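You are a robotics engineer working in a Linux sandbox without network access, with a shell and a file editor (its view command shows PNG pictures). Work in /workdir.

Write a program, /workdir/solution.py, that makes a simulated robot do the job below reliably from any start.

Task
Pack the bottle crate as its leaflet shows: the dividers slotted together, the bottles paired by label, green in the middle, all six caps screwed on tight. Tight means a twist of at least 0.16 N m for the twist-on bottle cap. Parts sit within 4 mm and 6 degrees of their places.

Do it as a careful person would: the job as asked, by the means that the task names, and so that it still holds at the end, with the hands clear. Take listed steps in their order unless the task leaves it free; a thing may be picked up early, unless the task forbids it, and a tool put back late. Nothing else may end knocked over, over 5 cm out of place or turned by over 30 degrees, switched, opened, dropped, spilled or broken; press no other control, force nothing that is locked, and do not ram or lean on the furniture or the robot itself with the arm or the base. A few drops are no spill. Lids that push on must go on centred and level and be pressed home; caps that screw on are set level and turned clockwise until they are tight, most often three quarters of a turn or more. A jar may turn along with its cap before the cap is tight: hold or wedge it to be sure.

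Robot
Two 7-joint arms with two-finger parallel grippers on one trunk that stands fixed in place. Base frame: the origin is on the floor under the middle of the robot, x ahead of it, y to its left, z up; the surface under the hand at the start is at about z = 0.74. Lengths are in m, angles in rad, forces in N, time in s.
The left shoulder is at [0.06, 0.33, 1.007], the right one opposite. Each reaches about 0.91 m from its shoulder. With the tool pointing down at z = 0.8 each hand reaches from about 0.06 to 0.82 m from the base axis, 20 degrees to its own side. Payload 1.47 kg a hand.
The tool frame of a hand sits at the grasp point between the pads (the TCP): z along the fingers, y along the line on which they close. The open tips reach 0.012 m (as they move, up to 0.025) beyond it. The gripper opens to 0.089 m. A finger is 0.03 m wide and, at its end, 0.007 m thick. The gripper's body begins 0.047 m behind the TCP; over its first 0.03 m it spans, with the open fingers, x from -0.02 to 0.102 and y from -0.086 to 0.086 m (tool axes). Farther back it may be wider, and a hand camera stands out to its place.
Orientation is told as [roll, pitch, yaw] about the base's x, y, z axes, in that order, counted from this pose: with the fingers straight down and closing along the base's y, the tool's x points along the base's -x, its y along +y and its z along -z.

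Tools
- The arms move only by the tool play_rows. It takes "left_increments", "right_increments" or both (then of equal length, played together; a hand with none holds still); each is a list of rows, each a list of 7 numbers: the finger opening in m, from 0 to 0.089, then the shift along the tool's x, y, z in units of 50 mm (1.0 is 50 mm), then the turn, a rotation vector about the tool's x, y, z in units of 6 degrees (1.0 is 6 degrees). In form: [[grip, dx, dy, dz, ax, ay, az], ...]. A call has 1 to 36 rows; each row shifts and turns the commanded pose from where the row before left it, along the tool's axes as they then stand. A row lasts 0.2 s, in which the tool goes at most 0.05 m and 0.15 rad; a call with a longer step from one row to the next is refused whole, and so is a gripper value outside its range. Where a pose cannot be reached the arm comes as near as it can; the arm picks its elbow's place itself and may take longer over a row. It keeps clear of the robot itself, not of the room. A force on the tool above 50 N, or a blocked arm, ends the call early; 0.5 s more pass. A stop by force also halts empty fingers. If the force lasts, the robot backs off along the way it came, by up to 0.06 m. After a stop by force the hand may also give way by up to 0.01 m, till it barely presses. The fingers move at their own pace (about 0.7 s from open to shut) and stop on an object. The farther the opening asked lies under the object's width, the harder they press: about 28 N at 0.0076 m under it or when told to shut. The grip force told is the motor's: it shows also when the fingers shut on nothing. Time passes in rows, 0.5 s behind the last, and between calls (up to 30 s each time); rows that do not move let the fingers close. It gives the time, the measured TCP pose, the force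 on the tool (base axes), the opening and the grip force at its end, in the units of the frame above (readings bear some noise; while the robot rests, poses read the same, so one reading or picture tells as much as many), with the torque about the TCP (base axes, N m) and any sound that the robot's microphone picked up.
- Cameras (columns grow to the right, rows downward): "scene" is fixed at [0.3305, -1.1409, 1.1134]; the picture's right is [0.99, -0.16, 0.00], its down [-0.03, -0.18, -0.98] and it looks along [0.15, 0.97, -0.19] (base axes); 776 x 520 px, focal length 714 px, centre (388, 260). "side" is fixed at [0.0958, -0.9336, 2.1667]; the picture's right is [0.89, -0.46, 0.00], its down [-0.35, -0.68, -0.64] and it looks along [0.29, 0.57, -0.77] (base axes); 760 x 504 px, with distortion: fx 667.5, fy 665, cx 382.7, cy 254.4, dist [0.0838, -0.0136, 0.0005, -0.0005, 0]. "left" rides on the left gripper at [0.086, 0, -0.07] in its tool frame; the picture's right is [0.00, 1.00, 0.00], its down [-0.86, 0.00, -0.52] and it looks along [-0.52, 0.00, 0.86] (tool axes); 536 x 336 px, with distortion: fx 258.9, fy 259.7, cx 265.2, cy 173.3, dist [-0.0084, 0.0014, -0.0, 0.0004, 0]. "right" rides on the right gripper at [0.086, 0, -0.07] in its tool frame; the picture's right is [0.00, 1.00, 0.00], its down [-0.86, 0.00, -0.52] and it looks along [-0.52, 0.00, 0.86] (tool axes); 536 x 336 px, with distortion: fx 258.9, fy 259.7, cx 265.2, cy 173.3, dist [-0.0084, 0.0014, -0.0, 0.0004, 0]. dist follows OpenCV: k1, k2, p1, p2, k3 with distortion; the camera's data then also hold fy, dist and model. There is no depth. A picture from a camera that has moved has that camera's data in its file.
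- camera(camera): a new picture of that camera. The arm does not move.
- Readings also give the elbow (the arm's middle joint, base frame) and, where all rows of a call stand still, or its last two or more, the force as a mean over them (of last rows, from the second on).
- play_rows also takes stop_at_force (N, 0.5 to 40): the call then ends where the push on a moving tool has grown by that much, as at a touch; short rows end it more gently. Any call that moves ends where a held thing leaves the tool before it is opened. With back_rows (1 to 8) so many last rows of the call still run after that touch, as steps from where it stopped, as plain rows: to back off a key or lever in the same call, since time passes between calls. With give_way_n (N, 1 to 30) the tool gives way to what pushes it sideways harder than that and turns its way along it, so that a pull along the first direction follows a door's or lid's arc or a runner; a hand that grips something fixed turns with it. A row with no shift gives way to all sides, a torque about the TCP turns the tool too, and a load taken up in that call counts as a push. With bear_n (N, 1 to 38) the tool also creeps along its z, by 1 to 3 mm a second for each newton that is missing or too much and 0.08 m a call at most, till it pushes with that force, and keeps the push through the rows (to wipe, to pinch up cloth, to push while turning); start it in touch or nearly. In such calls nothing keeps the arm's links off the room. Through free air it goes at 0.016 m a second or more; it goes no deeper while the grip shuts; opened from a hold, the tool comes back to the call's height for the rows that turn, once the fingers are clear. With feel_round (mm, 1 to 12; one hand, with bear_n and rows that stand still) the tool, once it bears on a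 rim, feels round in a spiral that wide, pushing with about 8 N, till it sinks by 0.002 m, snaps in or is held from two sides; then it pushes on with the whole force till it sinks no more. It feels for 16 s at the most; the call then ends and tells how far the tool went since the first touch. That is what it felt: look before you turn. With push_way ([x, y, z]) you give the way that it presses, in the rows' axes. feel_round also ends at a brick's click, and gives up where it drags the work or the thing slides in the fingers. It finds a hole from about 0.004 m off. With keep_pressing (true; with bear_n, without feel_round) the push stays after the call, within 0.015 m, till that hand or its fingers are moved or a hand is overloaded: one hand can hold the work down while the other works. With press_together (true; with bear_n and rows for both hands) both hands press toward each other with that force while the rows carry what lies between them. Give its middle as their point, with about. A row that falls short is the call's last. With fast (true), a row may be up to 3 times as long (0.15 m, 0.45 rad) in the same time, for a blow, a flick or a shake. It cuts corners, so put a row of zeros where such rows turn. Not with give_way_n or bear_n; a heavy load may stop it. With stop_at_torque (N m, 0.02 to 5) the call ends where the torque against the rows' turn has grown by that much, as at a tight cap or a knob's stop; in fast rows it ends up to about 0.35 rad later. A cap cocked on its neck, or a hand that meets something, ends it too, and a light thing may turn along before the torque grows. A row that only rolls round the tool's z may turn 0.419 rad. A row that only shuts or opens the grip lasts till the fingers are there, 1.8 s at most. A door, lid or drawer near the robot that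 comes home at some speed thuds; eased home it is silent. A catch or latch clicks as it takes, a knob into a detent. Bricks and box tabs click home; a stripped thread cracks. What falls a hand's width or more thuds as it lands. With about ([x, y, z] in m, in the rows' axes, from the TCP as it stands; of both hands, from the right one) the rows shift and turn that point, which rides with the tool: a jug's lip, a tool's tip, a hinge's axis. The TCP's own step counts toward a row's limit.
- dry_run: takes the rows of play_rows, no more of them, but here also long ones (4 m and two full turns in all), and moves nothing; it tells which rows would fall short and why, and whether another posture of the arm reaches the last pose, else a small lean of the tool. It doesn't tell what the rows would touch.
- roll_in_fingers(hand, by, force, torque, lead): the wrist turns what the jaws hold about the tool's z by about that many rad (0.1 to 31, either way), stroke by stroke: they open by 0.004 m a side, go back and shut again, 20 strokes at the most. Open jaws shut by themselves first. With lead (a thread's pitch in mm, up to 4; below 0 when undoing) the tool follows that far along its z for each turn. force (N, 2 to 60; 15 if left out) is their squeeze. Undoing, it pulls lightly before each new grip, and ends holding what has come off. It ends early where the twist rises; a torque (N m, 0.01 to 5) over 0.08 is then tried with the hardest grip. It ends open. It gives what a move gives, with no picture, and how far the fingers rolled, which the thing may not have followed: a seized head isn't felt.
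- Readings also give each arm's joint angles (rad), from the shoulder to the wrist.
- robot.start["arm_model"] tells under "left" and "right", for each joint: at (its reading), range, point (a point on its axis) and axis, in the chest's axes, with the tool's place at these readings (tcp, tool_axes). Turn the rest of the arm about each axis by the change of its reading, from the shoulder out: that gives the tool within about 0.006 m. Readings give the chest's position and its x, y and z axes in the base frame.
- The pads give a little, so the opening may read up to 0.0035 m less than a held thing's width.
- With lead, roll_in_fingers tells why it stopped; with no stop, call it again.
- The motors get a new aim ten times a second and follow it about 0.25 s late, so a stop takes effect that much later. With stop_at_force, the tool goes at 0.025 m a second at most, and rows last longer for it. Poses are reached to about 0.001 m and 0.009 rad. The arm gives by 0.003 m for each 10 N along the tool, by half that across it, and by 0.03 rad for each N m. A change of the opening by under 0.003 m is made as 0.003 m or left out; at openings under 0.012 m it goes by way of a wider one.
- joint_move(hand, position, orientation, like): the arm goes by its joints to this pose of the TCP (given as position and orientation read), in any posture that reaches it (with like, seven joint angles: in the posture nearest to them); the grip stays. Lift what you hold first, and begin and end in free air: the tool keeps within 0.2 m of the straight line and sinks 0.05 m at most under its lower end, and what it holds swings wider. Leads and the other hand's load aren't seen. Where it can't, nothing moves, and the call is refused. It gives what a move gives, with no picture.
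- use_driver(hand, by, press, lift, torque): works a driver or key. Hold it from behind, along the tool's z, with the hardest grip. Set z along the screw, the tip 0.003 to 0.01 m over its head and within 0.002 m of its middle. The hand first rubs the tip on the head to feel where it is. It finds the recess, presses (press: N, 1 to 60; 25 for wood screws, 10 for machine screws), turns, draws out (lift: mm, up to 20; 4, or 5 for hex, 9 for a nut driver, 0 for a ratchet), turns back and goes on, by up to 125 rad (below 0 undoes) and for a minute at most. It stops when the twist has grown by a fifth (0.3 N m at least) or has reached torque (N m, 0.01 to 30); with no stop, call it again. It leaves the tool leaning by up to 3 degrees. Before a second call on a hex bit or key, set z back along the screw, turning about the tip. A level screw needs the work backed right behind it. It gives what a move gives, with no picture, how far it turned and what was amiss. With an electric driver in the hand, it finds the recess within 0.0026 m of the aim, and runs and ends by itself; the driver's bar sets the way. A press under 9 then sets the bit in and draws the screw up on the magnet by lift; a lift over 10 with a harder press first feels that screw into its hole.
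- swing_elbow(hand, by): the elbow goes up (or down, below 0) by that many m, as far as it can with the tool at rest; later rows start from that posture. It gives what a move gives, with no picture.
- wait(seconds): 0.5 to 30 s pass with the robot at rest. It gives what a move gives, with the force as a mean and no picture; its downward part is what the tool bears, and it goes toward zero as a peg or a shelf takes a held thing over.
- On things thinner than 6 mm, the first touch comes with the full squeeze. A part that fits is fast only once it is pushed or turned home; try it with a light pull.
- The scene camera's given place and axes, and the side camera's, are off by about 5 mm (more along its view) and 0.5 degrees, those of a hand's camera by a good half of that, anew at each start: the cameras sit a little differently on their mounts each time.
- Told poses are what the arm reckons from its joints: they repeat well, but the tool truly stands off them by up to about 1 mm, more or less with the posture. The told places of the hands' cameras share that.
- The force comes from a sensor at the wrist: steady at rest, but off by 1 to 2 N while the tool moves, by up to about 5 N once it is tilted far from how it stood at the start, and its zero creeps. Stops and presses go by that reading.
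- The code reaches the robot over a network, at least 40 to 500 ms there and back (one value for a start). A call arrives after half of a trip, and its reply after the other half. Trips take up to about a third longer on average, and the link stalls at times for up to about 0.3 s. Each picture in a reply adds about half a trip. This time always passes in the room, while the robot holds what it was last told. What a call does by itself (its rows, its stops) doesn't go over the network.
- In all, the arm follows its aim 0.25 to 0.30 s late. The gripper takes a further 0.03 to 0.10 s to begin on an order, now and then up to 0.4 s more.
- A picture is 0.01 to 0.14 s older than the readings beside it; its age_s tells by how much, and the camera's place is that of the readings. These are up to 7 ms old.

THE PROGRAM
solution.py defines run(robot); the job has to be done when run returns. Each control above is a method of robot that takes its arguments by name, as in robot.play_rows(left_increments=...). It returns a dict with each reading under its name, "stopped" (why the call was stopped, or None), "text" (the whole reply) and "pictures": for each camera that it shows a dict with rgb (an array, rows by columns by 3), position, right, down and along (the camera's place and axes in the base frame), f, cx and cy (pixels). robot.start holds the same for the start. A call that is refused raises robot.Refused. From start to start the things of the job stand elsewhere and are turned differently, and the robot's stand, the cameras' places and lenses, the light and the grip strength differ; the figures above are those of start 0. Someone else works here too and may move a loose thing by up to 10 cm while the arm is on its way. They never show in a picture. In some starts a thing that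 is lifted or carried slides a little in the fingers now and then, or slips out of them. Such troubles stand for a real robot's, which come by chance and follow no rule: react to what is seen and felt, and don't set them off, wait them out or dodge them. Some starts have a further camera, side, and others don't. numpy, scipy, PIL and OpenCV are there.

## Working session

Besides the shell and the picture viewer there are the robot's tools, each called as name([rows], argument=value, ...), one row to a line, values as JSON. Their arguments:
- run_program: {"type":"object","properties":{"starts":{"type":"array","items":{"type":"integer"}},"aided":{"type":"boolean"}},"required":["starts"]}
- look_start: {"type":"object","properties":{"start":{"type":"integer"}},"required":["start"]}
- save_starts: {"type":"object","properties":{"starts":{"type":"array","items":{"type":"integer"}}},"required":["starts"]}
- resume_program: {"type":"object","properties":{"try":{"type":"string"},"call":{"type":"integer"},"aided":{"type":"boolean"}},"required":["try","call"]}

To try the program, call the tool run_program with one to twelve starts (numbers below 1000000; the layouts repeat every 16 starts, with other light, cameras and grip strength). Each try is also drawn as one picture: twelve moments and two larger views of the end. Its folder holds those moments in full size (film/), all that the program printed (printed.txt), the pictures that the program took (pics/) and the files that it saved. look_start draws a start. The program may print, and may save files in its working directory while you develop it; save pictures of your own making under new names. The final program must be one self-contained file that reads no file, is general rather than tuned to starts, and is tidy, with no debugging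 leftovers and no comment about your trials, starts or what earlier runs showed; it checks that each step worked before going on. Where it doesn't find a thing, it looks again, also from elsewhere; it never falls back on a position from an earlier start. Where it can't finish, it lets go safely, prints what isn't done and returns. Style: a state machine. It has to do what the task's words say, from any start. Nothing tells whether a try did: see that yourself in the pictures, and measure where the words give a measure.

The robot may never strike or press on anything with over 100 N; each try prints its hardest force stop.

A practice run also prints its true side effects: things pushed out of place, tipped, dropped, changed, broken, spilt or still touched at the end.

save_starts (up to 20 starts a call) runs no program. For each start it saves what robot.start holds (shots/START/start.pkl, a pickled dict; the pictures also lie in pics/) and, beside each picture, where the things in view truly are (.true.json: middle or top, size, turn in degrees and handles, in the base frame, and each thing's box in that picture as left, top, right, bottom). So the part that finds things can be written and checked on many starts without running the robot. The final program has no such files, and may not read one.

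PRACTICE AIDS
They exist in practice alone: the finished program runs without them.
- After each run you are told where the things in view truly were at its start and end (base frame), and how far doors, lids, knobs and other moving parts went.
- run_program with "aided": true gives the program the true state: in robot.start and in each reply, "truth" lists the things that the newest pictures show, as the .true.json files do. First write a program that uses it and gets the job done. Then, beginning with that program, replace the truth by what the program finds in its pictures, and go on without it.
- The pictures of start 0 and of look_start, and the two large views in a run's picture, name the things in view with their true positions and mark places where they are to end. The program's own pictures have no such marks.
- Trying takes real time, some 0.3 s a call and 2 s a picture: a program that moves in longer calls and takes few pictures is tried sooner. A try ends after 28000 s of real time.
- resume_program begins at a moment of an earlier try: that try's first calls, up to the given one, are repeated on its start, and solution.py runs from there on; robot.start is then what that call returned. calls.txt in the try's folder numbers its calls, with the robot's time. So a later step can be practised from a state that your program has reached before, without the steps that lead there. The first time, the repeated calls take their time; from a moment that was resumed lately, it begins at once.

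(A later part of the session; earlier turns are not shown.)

View /workdir/pics/m_scene0.png

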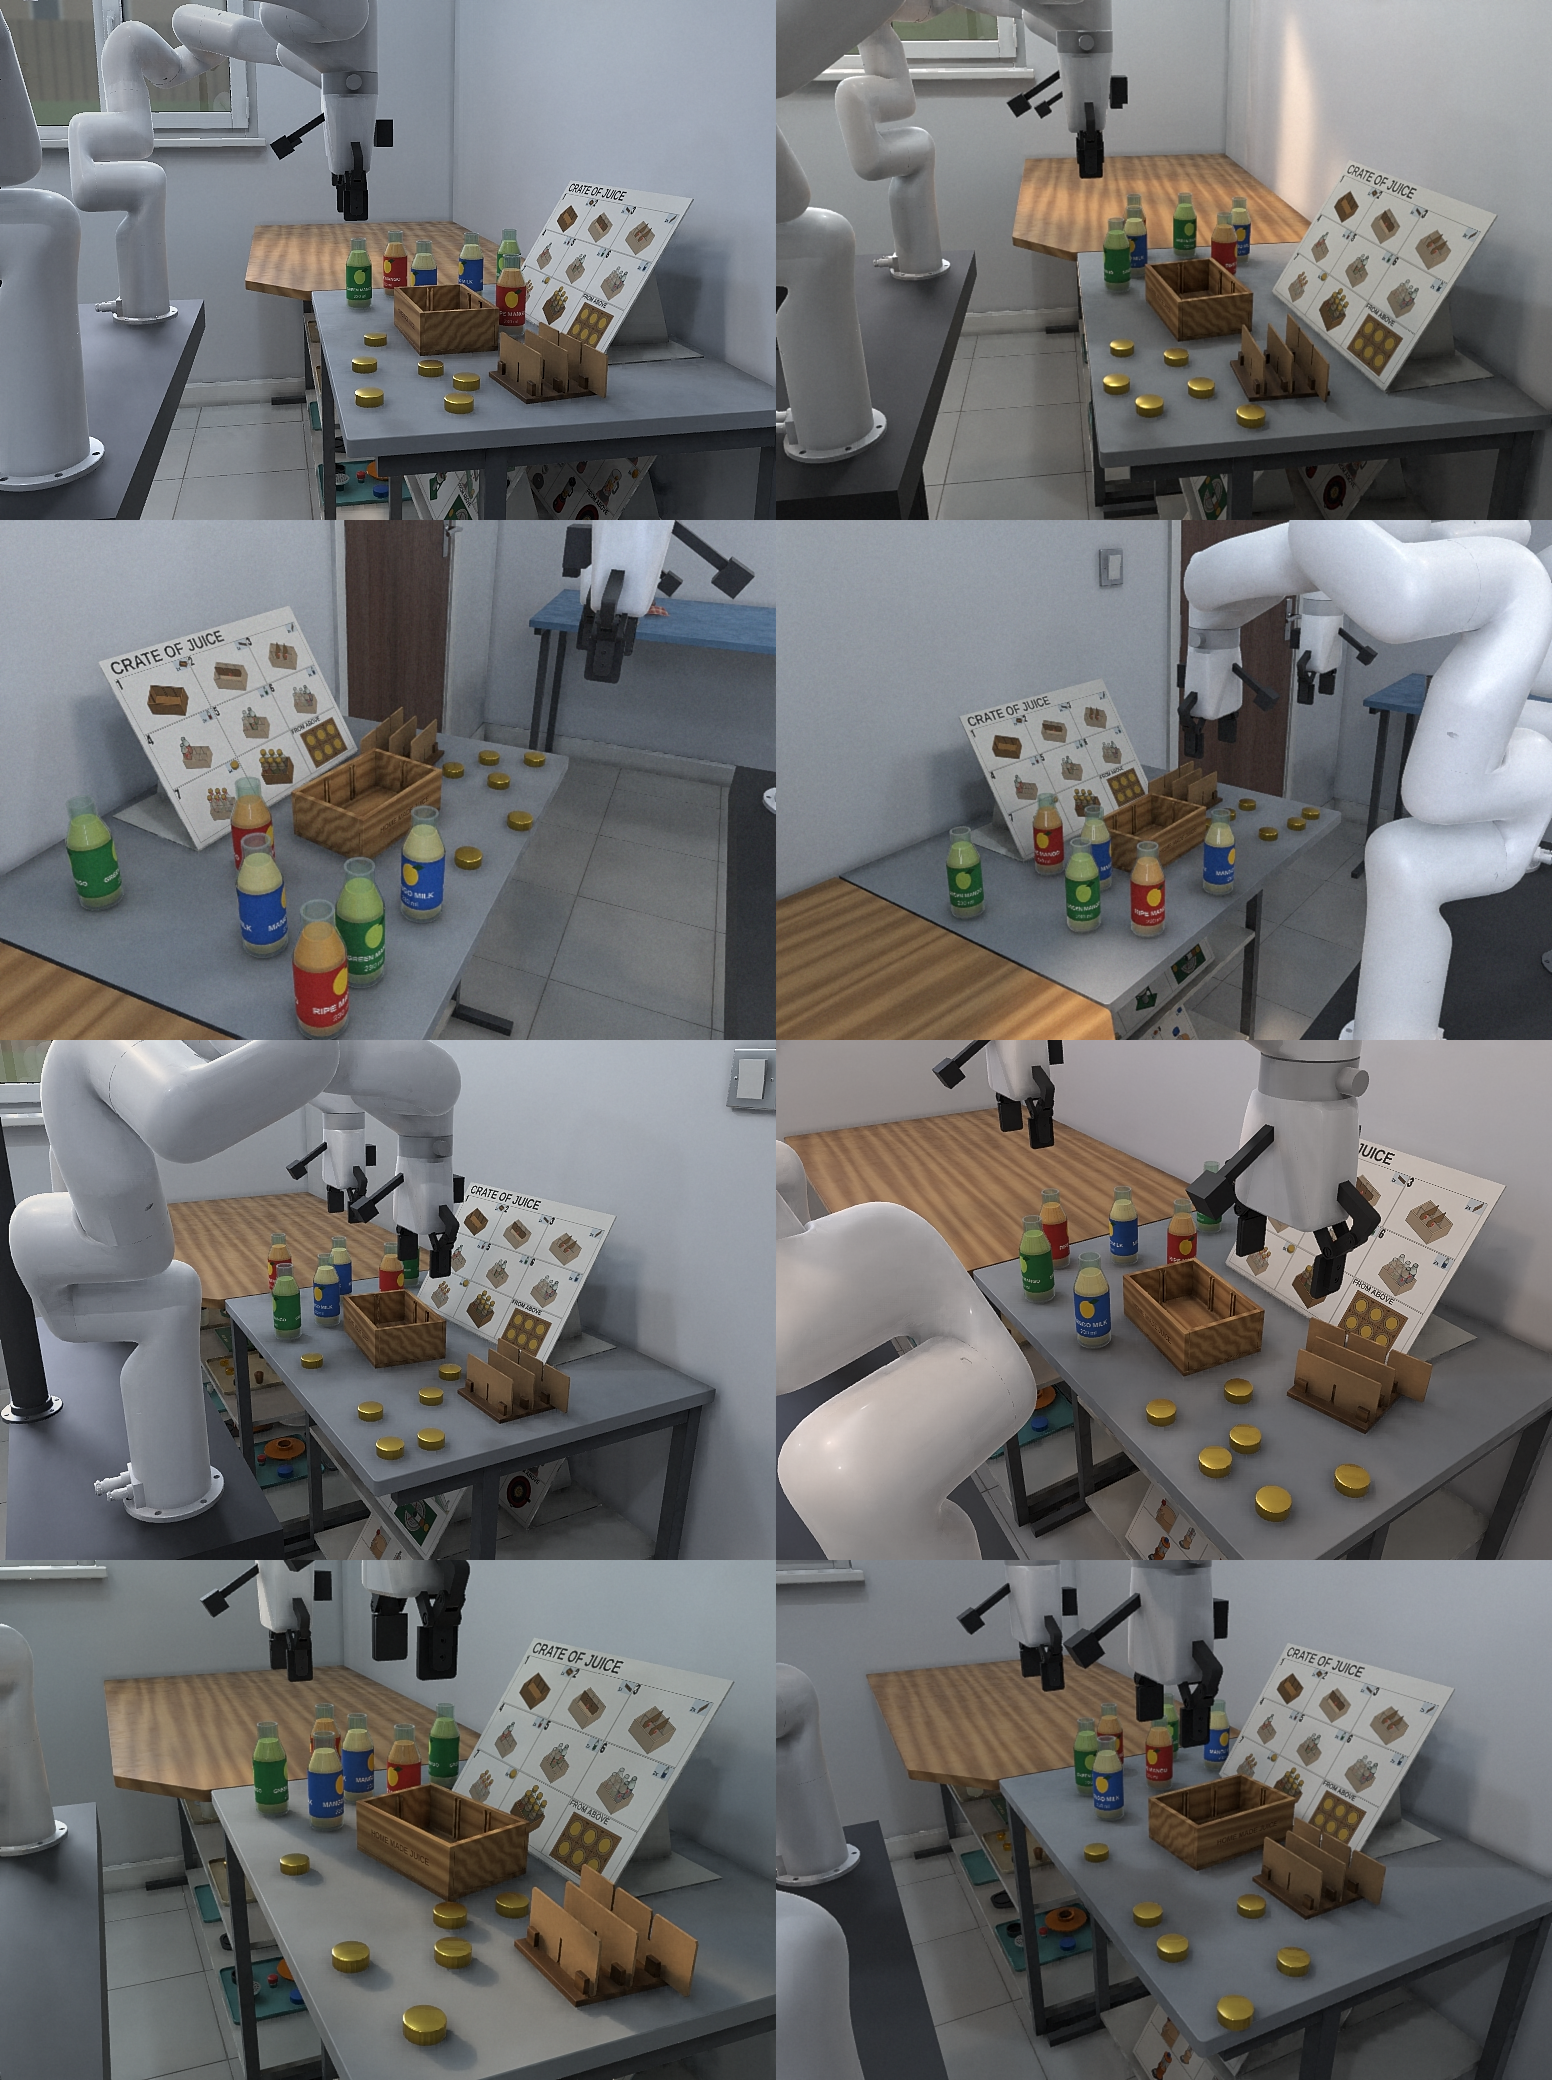

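View /workdir/pics/m_side1.png

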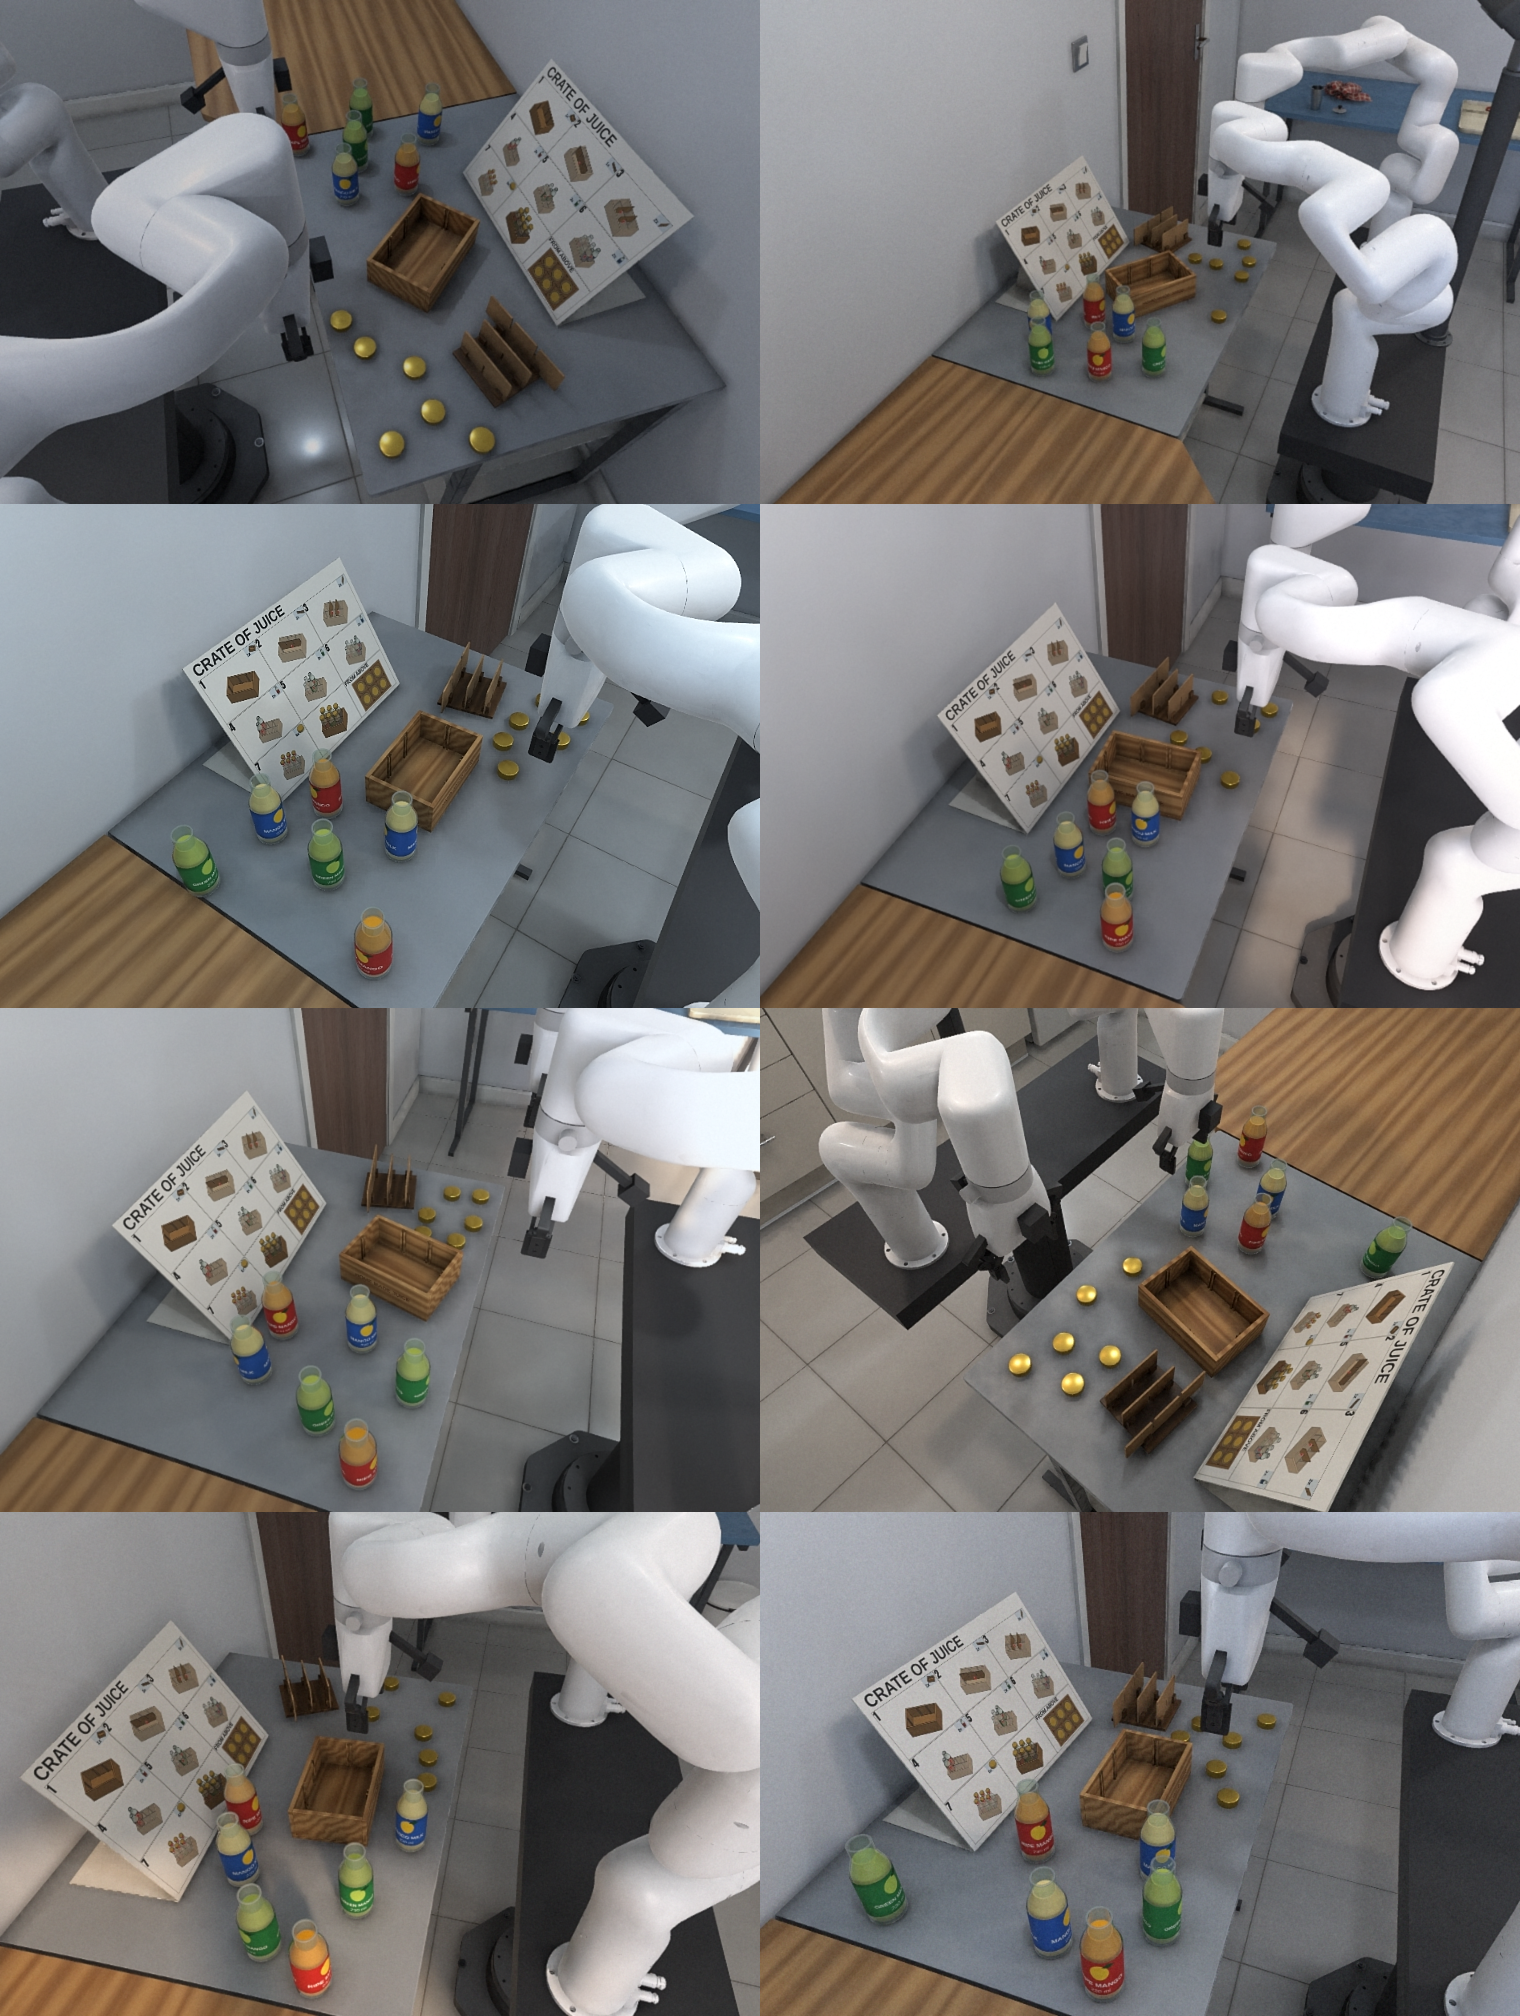

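```bash
cd /workdir; cat > base.py <<'E'
import numpy as np, cv2, pickle
from scipy.spatial.transform import Rotation as Rot
R0=np.diag([-1.,1.,-1.])
def ori(roll=0,pitch=0,yaw=0): return Rot.from_euler('xyz',[roll,pitch,yaw]).as_matrix()@R0
class Bot:
    def __init__(s,robot):
        s.r=robot; s.last=robot.start; s.grip={h:0.089 for h in('left','right')}
    def pose(s,h): return np.array(s.last[h+'_position']),ori(*s.last[h+'_orientation'])
    def rows(s,h,p,R,v=0.04,w=0.14,frm=None,grip=None):
        p0,Ra=frm or s.pose(h)
        rv=Rot.from_matrix(Ra.T@R).as_rotvec()
        n=int(max(1,np.ceil(np.linalg.norm(p-p0)/v),np.ceil(np.linalg.norm(rv)/w)))
        out=[]
        for i in range(n):
            Ri=Ra@Rot.from_rotvec(rv*i/n).as_matrix()
            out.append([s.grip[h] if grip is None else grip,*(Ri.T@(p-p0)/n/0.05),*(rv/n/np.radians(6))])
        return [[float(x) for x in r] for r in out]
    def play(s,h,rows,**k):
        for i in range(0,len(rows),36):
            s.last=s.r.play_rows(**{h+'_increments':rows[i:i+36]},**k)
            if s.last['stopped']: print('STOP',s.last['stopped']); break
        return s.last
    def go(s,h,p,R=None,v=0.04,w=0.14,**k):
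        if R is None: R=s.pose(h)[1]
        return s.play(h,s.rows(h,np.array(p,float),R,v,w),**k)
    def jaw(s,h,g):
        s.grip[h]=g
        return s.play(h,[[g,0,0,0,0,0,0]])
    def show(s,h,tag=''):
        l=s.last; print(tag,l['clock'],h,l[h+'_position'],l[h+'_orientation'],'F',l[h+'_ft_force'],'T',l[h+'_torque'],'w',l[h+'_grip_width'],l[h+'_grasp_force'],l['stopped'] or '')
E
cat base.py > solution.py; cat >> solution.py <<'E'
def run(robot):
    b=Bot(robot)
    print([m for m in dir(robot) if not m.startswith('_')])
    r=b.go('left',[0.45,0.40,1.1])
    print(r['text']); print(list(r), list(r['pictures']))
    b.go('right',[0.72,0.0,1.02],ori(0,-0.55,0)); b.show('right')
    r=robot.camera(camera='right'); print(r['text'],list(r))
    b.go('right',[0.76,-0.03,0.97],ori(0,-0.55,0)); b.show('right')
    r=robot.camera(camera='right')
    b.go('right',[0.76,0.10,0.99],ori(0,-0.45,0)); b.show('right')
    r=robot.camera(camera='right')
    b.go('right',[0.62,0.09,1.0],ori(0,0,0)); b.show('right')
    r=robot.camera(camera='right')
    b.go('right',[0.62,0.09,0.90],ori(0,0,0)); b.show('right')
    r=robot.camera(camera='right')
    b.go('right',[0.66,0.09,0.92],ori(0,0.5,0)); b.show('right')
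    r=robot.camera(camera='right')
    b.go('right',[0.68,-0.18,0.92],ori(0,0,0)); b.show('right')
    r=robot.camera(camera='right')
    b.go('right',[0.70,-0.18,0.86],ori(0,0,0)); b.show('right')
    r=robot.camera(camera='right')
    b.go('right',[0.713,-0.178,0.88],ori(0,0,1.73)); b.show('right')
    r=robot.camera(camera='right')
    r=robot.camera(camera='scene')
    b.go('right',[0.459,-0.063,0.82],ori(0,0,0)); b.show('right')
    r=robot.camera(camera='right')
    b.go('left',[0.497,0.335,0.95],ori(0,0,0)); b.show('left')
    r=robot.camera(camera='left')
    b.go('left',[0.40,0.335,0.93],ori(0,-0.6,0)); b.show('left')
    b.go('left',[0.42,0.335,0.88],ori(0,-0.6,0)); b.show('left')
    r=robot.camera(camera='left')
E
```

```text
(no output)
```

run_program(starts=[0], aided=true)

```text
start 0: the program ran to its end; ended at 34 s after 27 calls; force stops 0; side effects: none; picture: runs/002_start0/film.png
truly, at the start (base frame, m): bottle crate middle [0.623, 0.091, 0.777], turned 93.0 degrees; long divider middle [0.755, -0.171, 0.779], turned -81.0 degrees; short divider middle [0.672, -0.184, 0.779], turned -81.0 degrees; short divider middle [0.713, -0.178, 0.779], turned -81.0 degrees; ripe mango bottle middle [0.75, 0.09, 0.814], turned -105.0 degrees; ripe mango bottle middle [0.591, 0.428, 0.814], turned 36.0 degrees; green mango bottle middle [0.497, 0.335, 0.814], turned -92.0 degrees; green mango bottle middle [0.854, 0.414, 0.814], turned 40.0 degrees; mango milk bottle middle [0.752, 0.371, 0.814], turned -166.0 degrees; mango milk bottle middle [0.625, 0.276, 0.814], turned -166.0 degrees; twist-on bottle cap middle [0.496, 0.071, 0.748], turned 113.0 degrees; twist-on bottle cap middle [0.459, -0.063, 0.748], turned 179.0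 degrees; twist-on bottle cap middle [0.448, -0.202, 0.748], turned -39.0 degrees; twist-on bottle cap middle [0.559, -0.098, 0.748], turned -159.0 degrees; twist-on bottle cap middle [0.598, -0.165, 0.748], turned -94.0 degrees; twist-on bottle cap middle [0.566, -0.244, 0.748], turned -127.0 degrees
truly, at the end (base frame, m): bottle crate middle [0.623, 0.091, 0.777], turned 93.0 degrees; long divider middle [0.755, -0.171, 0.779], turned -81.0 degrees; short divider middle [0.672, -0.184, 0.779], turned -81.0 degrees; short divider middle [0.713, -0.178, 0.779], turned -81.0 degrees; ripe mango bottle middle [0.75, 0.09, 0.814], turned -105.0 degrees; ripe mango bottle middle [0.591, 0.428, 0.814], turned 36.0 degrees; green mango bottle middle [0.497, 0.335, 0.814], turned -92.0 degrees; green mango bottle middle [0.854, 0.414, 0.814], turned 40.0 degrees; mango milk bottle middle [0.752, 0.371, 0.814], turned -166.0 degrees; mango milk bottle middle [0.625, 0.276, 0.814], turned -166.0 degrees; twist-on bottle cap middle [0.496, 0.071, 0.748], turned 113.0 degrees; twist-on bottle cap middle [0.459, -0.063, 0.748], turned 179.0 degrees; twist-on bottle cap middle [0.448, -0.202, 0.748], turned -39.0 degrees; twist-on bottle cap middle [0.559, -0.098, 0.748], turned -159.0 degrees; twist-on bottle cap middle [0.598, -0.165, 0.748], turned -94.0 degrees; twist-on bottle cap middle [0.566, -0.244, 0.748], turned -127.0 degrees
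-0.955, 1.911, -0.501, 1.62, -2.852]
left_elbow: [0.0419, 0.4829, 1.262]
right_position: [0.4311, -0.1686, 1.0101]
right_orientation: [0.0, 0.0, 0.0]
right_ft_force: [0.1, 0.0, 0.0]
right_torque: [0.01, 0.02, 0.0]
right_grip_width: 0.0888
right_grasp_force: 0.1
right_joint angles: [1.443, -0.415, -0.89, 2.159, -0.333, 1.269, -2.443]
right_elbow: [0.089, -0.4217, 1.2879]
left joints allow a turn about the tool's z of: [0.873, -6.283]
chest position: [-0.0001, 0.0001, 1.0073]
chest axes: [[1.0, 0.0001, 0.0], [-0.0001, 1.0, 0.0], [0.0, 0.0, 1.0]]
['stopped', 'text', 'clock', 'left_position', 'left_orientation', 'left_ft_force', 'left_torque', 'left_grip_width', 'left_grasp_force', 'left_joint angles', 'left_elbow', 'right_position', 'right_orientation', 'right_ft_force', 'right_torque', 'right_grip_width', 'right_grasp_force', 'right_joint angles', 'right_elbow', "left joints allow a turn about the tool's z of", 'chest position', 'chest axes', 'truth', 'pictures'] []
 4.4 right [0.7198, -0.0002, 1.0211] [0.002, -0.546, 0.0] F [0.0, 0.1, 0.6] T [-0.01, 0.03, -0.01] w 0.0888 0.0 
taken ['stopped', 'text', 'taken', 'truth', 'pictures']
 6.3 right [0.7604, -0.0307, 0.9694] [-0.002, -0.553, -0.002] F [-0.1, -0.1, 0.0] T [0.01, 0.01, 0.0] w 0.0888 0.1 
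 9.3 right [0.7594, 0.0518, 0.9836] [-0.004, -0.491, 0.002] F [-0.2, -0.1, 0.2] T [0.01, 0.0, 0.0] w 0.0888 0.0 
 10.8 right [0.7352, 0.0577, 0.985] [0.0, -0.41, 0.0] F [0.0, 0.0, 0.2] T [-0.01, 0.01, -0.01] w 0.0888 0.0 
 13.1 right [0.6186, 0.0894, 0.9005] [-0.002, 0.004, 0.002] F [-0.2, 0.0, -0.1] T [-0.01, -0.01, 0.0] w 0.0888 0.1 
 15.6 right [0.6214, 0.0897, 0.9017] [0.005, 0.033, 0.004] F [0.2, 0.2, 0.2] T [-0.03, 0.03, 0.0] w 0.0888 0.0 
 19.1 right [0.6791, -0.1794, 0.9201] [-0.002, -0.002, -0.002] F [-0.1, 0.2, 0.1] T [-0.03, -0.01, 0.0] w 0.0888 0.0 
 21.0 right [0.7003, -0.1795, 0.8596] [-0.002, 0.0, -0.002] F [-0.2, 0.0, 0.0] T [0.0, -0.02, 0.0] w 0.0888 0.0 
 23.5 right [0.7047, -0.181, 0.8675] [0.0, 0.002, 0.646] F [-0.1, 0.0, -0.1] T [0.0, -0.01, 0.0] w 0.0888 0.1 
 27.5 right [0.4596, -0.0632, 0.8204] [0.0, 0.0, 0.004] F [0.1, 0.3, 0.2] T [-0.05, 0.02, 0.0] w 0.0888 0.0 
 30.0 left [0.4967, 0.3353, 0.9496] [0.0, 0.004, 0.002] F [-0.4, 0.3, 0.4] T [-0.04, -0.07, -0.01] w 0.0888 0.0 
 32.4 left [0.3997, 0.3349, 0.9297] [0.002, -0.602, -0.002] F [-0.1, -0.3, 0.1] T [0.05, 0.01, 0.01] w 0.0888 0.0 
 33.7 left [0.4211, 0.335, 0.8801] [0.0, -0.6, -0.002] F [0.2, -0.1, -0.1] T [0.0, 0.0, 0.0] w 0.0888 0.0
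```

```bash
cd /workdir; ls runs runs/002_start0 runs/002_start0/pics; head -30 runs/002_start0/printed.txt; cat runs/002_start0/calls.txt | cut -c1-250
```

```text
runs:
002_start0

runs/002_start0:
calls.txt
film
film.png
pics
printed.txt
solution.py

runs/002_start0/pics:
000_left.json
000_left.png
000_right.json
000_right.png
000_scene.json
000_scene.png
000_side.json
000_side.png
003_right.json
003_right.png
006_right.json
006_right.png
008_right.json
008_right.png
010_right.json
010_right.png
013_right.json
013_right.png
015_right.json
015_right.png
018_right.json
018_right.png
020_right.json
020_right.png
022_right.json
022_right.png
023_scene.json
023_scene.png
025_right.json
025_right.png
028_left.json
028_left.png
031_left.json
031_left.png
['Refused', 'start']
clock: 1.6
left_position: [0.45, 0.4, 1.1005]
left_orientation: [-0.002, -0.002, 0.0]
left_ft_force: [0.1, -0.2, 0.6]
left_torque: [0.03, 0.01, -0.01]
left_grip_width: 0.0888
left_grasp_force: 0.0
left_joint angles: [1.169, -0.63, -0.955, 1.911, -0.501, 1.62, -2.852]
left_elbow: [0.0419, 0.4829, 1.262]
right_position: [0.4311, -0.1686, 1.0101]
right_orientation: [0.0, 0.0, 0.0]
right_ft_force: [0.1, 0.0, 0.0]
right_torque: [0.01, 0.02, 0.0]
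right_grip_width: 0.0888
right_grasp_force: 0.1
right_joint angles: [1.443, -0.415, -0.89, 2.159, -0.333, 1.269, -2.443]
right_elbow: [0.089, -0.4217, 1.2879]
left joints allow a turn about the tool's z of: [0.873, -6.283]
chest position: [-0.0001, 0.0001, 1.0073]
chest axes: [[1.0, 0.0001, 0.0], [-0.0001, 1.0, 0.0], [0.0, 0.0, 1.0]]
['stopped', 'text', 'clock', 'left_position', 'left_orientation', 'left_ft_force', 'left_torque', 'left_grip_width', 'left_grasp_force', 'left_joint angles', 'left_elbow', 'right_position', 'right_orientation', 'right_ft_force', 'right_torque', 'right_grip_width', 'right_grasp_force', 'right_joint angles', 'right_elbow', "left joints allow a turn about the tool's z of", 'chest position', 'chest axes', 'truth', 'pictures'] []
 4.4 right [0.7198, -0.0002, 1.0211] [0.002, -0.546, 0.0] F [0.0, 0.1, 0.6] T [-0.01, 0.03, -0.01] w 0.0888 0.0 
taken ['stopped', 'text', 'taken', 'truth', 'pictures']
 6.3 right [0.7604, -0.0307, 0.9694] [-0.002, -0.553, -0.002] F [-0.1, -0.1, 0.0] T [0.01, 0.01, 0.0] w 0.0888 0.1 
 9.3 right [0.7594, 0.0518, 0.9836] [-0.004, -0.491, 0.002] F [-0.2, -0.1, 0.2] T [0.01, 0.0, 0.0] w 0.0888 0.0 
 10.8 right [0.7352, 0.0577, 0.985] [0.0, -0.41, 0.0] F [0.0, 0.0, 0.2] T [-0.01, 0.01, -0.01] w 0.0888 0.0 
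 13.1 right [0.6186, 0.0894, 0.9005] [-0.002, 0.004, 0.002] F [-0.2, 0.0, -0.1] T [-0.01, -0.01, 0.0] w 0.0888 0.1 
 15.6 right [0.6214, 0.0897, 0.9017] [0.005, 0.033, 0.004] F [0.2, 0.2, 0.2] T [-0.03, 0.03, 0.0] w 0.0888 0.0 
 19.1 right [0.6791, -0.1794, 0.9201] [-0.002, -0.002, -0.002] F [-0.1, 0.2, 0.1] T [-0.03, -0.01, 0.0] w 0.0888 0.0 
1 1.6 s play_rows
2 4.4 s play_rows
3 4.7 s camera
4 6.3 s play_rows
5 6.7 s camera
6 9.3 s play_rows
7 9.6 s camera
8 10.8 s play_rows
9 11.2 s camera
10 13.1 s play_rows
11 13.5 s camera
12 15.6 s play_rows
13 15.9 s camera
14 19.1 s play_rows
15 19.4 s camera
16 21.0 s play_rows
17 21.3 s camera
18 23.5 s play_rows
19 23.9 s camera
20 24.3 s camera
21 27.5 s play_rows
22 27.9 s camera
23 30.0 s play_rows
24 30.3 s camera
25 32.4 s play_rows
26 33.7 s play_rows
27 34.0 s camera
```

```bash
cd /workdir; cat > mont.py <<'E'
import sys
from PIL import Image, ImageDraw
def mont(files,out,cols=2,sc=1.0,crop=None):
    ims=[Image.open(f).convert('RGB') for f in files]
    if crop: ims=[i.crop(crop) for i in ims]
    ims=[i.resize((int(i.width*sc),int(i.height*sc)),Image.LANCZOS) for i in ims]
    w=max(i.width for i in ims);h=max(i.height for i in ims)
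    M=Image.new('RGB',(w*cols,h*((len(ims)+cols-1)//cols)))
    for k,i in enumerate(ims):
        ImageDraw.Draw(i).text((2,2),files[k].split('/')[-1][:-4],fill=(255,255,0))
        M.paste(i,(k%cols*w,k//cols*h))
    M.save(out)
if __name__=='__main__':
    mont(sys.argv[4:],sys.argv[1],int(sys.argv[2]),float(sys.argv[3]))
E
P=runs/002_start0/pics; python3 -c "
from PIL import Image
for n in ('003','006','008'):
    Image.open('$P/%s_right.png'%n).rotate(180).save('pics/l%s.png'%n)
"; python3 mont.py pics/a.png 1 2.6 pics/l006.png pics/l008.png;  python3 mont.py pics/b.png 2 1.6 $P/013_right.png $P/018_right.png $P/020_right.png $P/022_right.png $P/025_right.png $P/028_left.png $P/031_left.png
```

```text
(no output)
```

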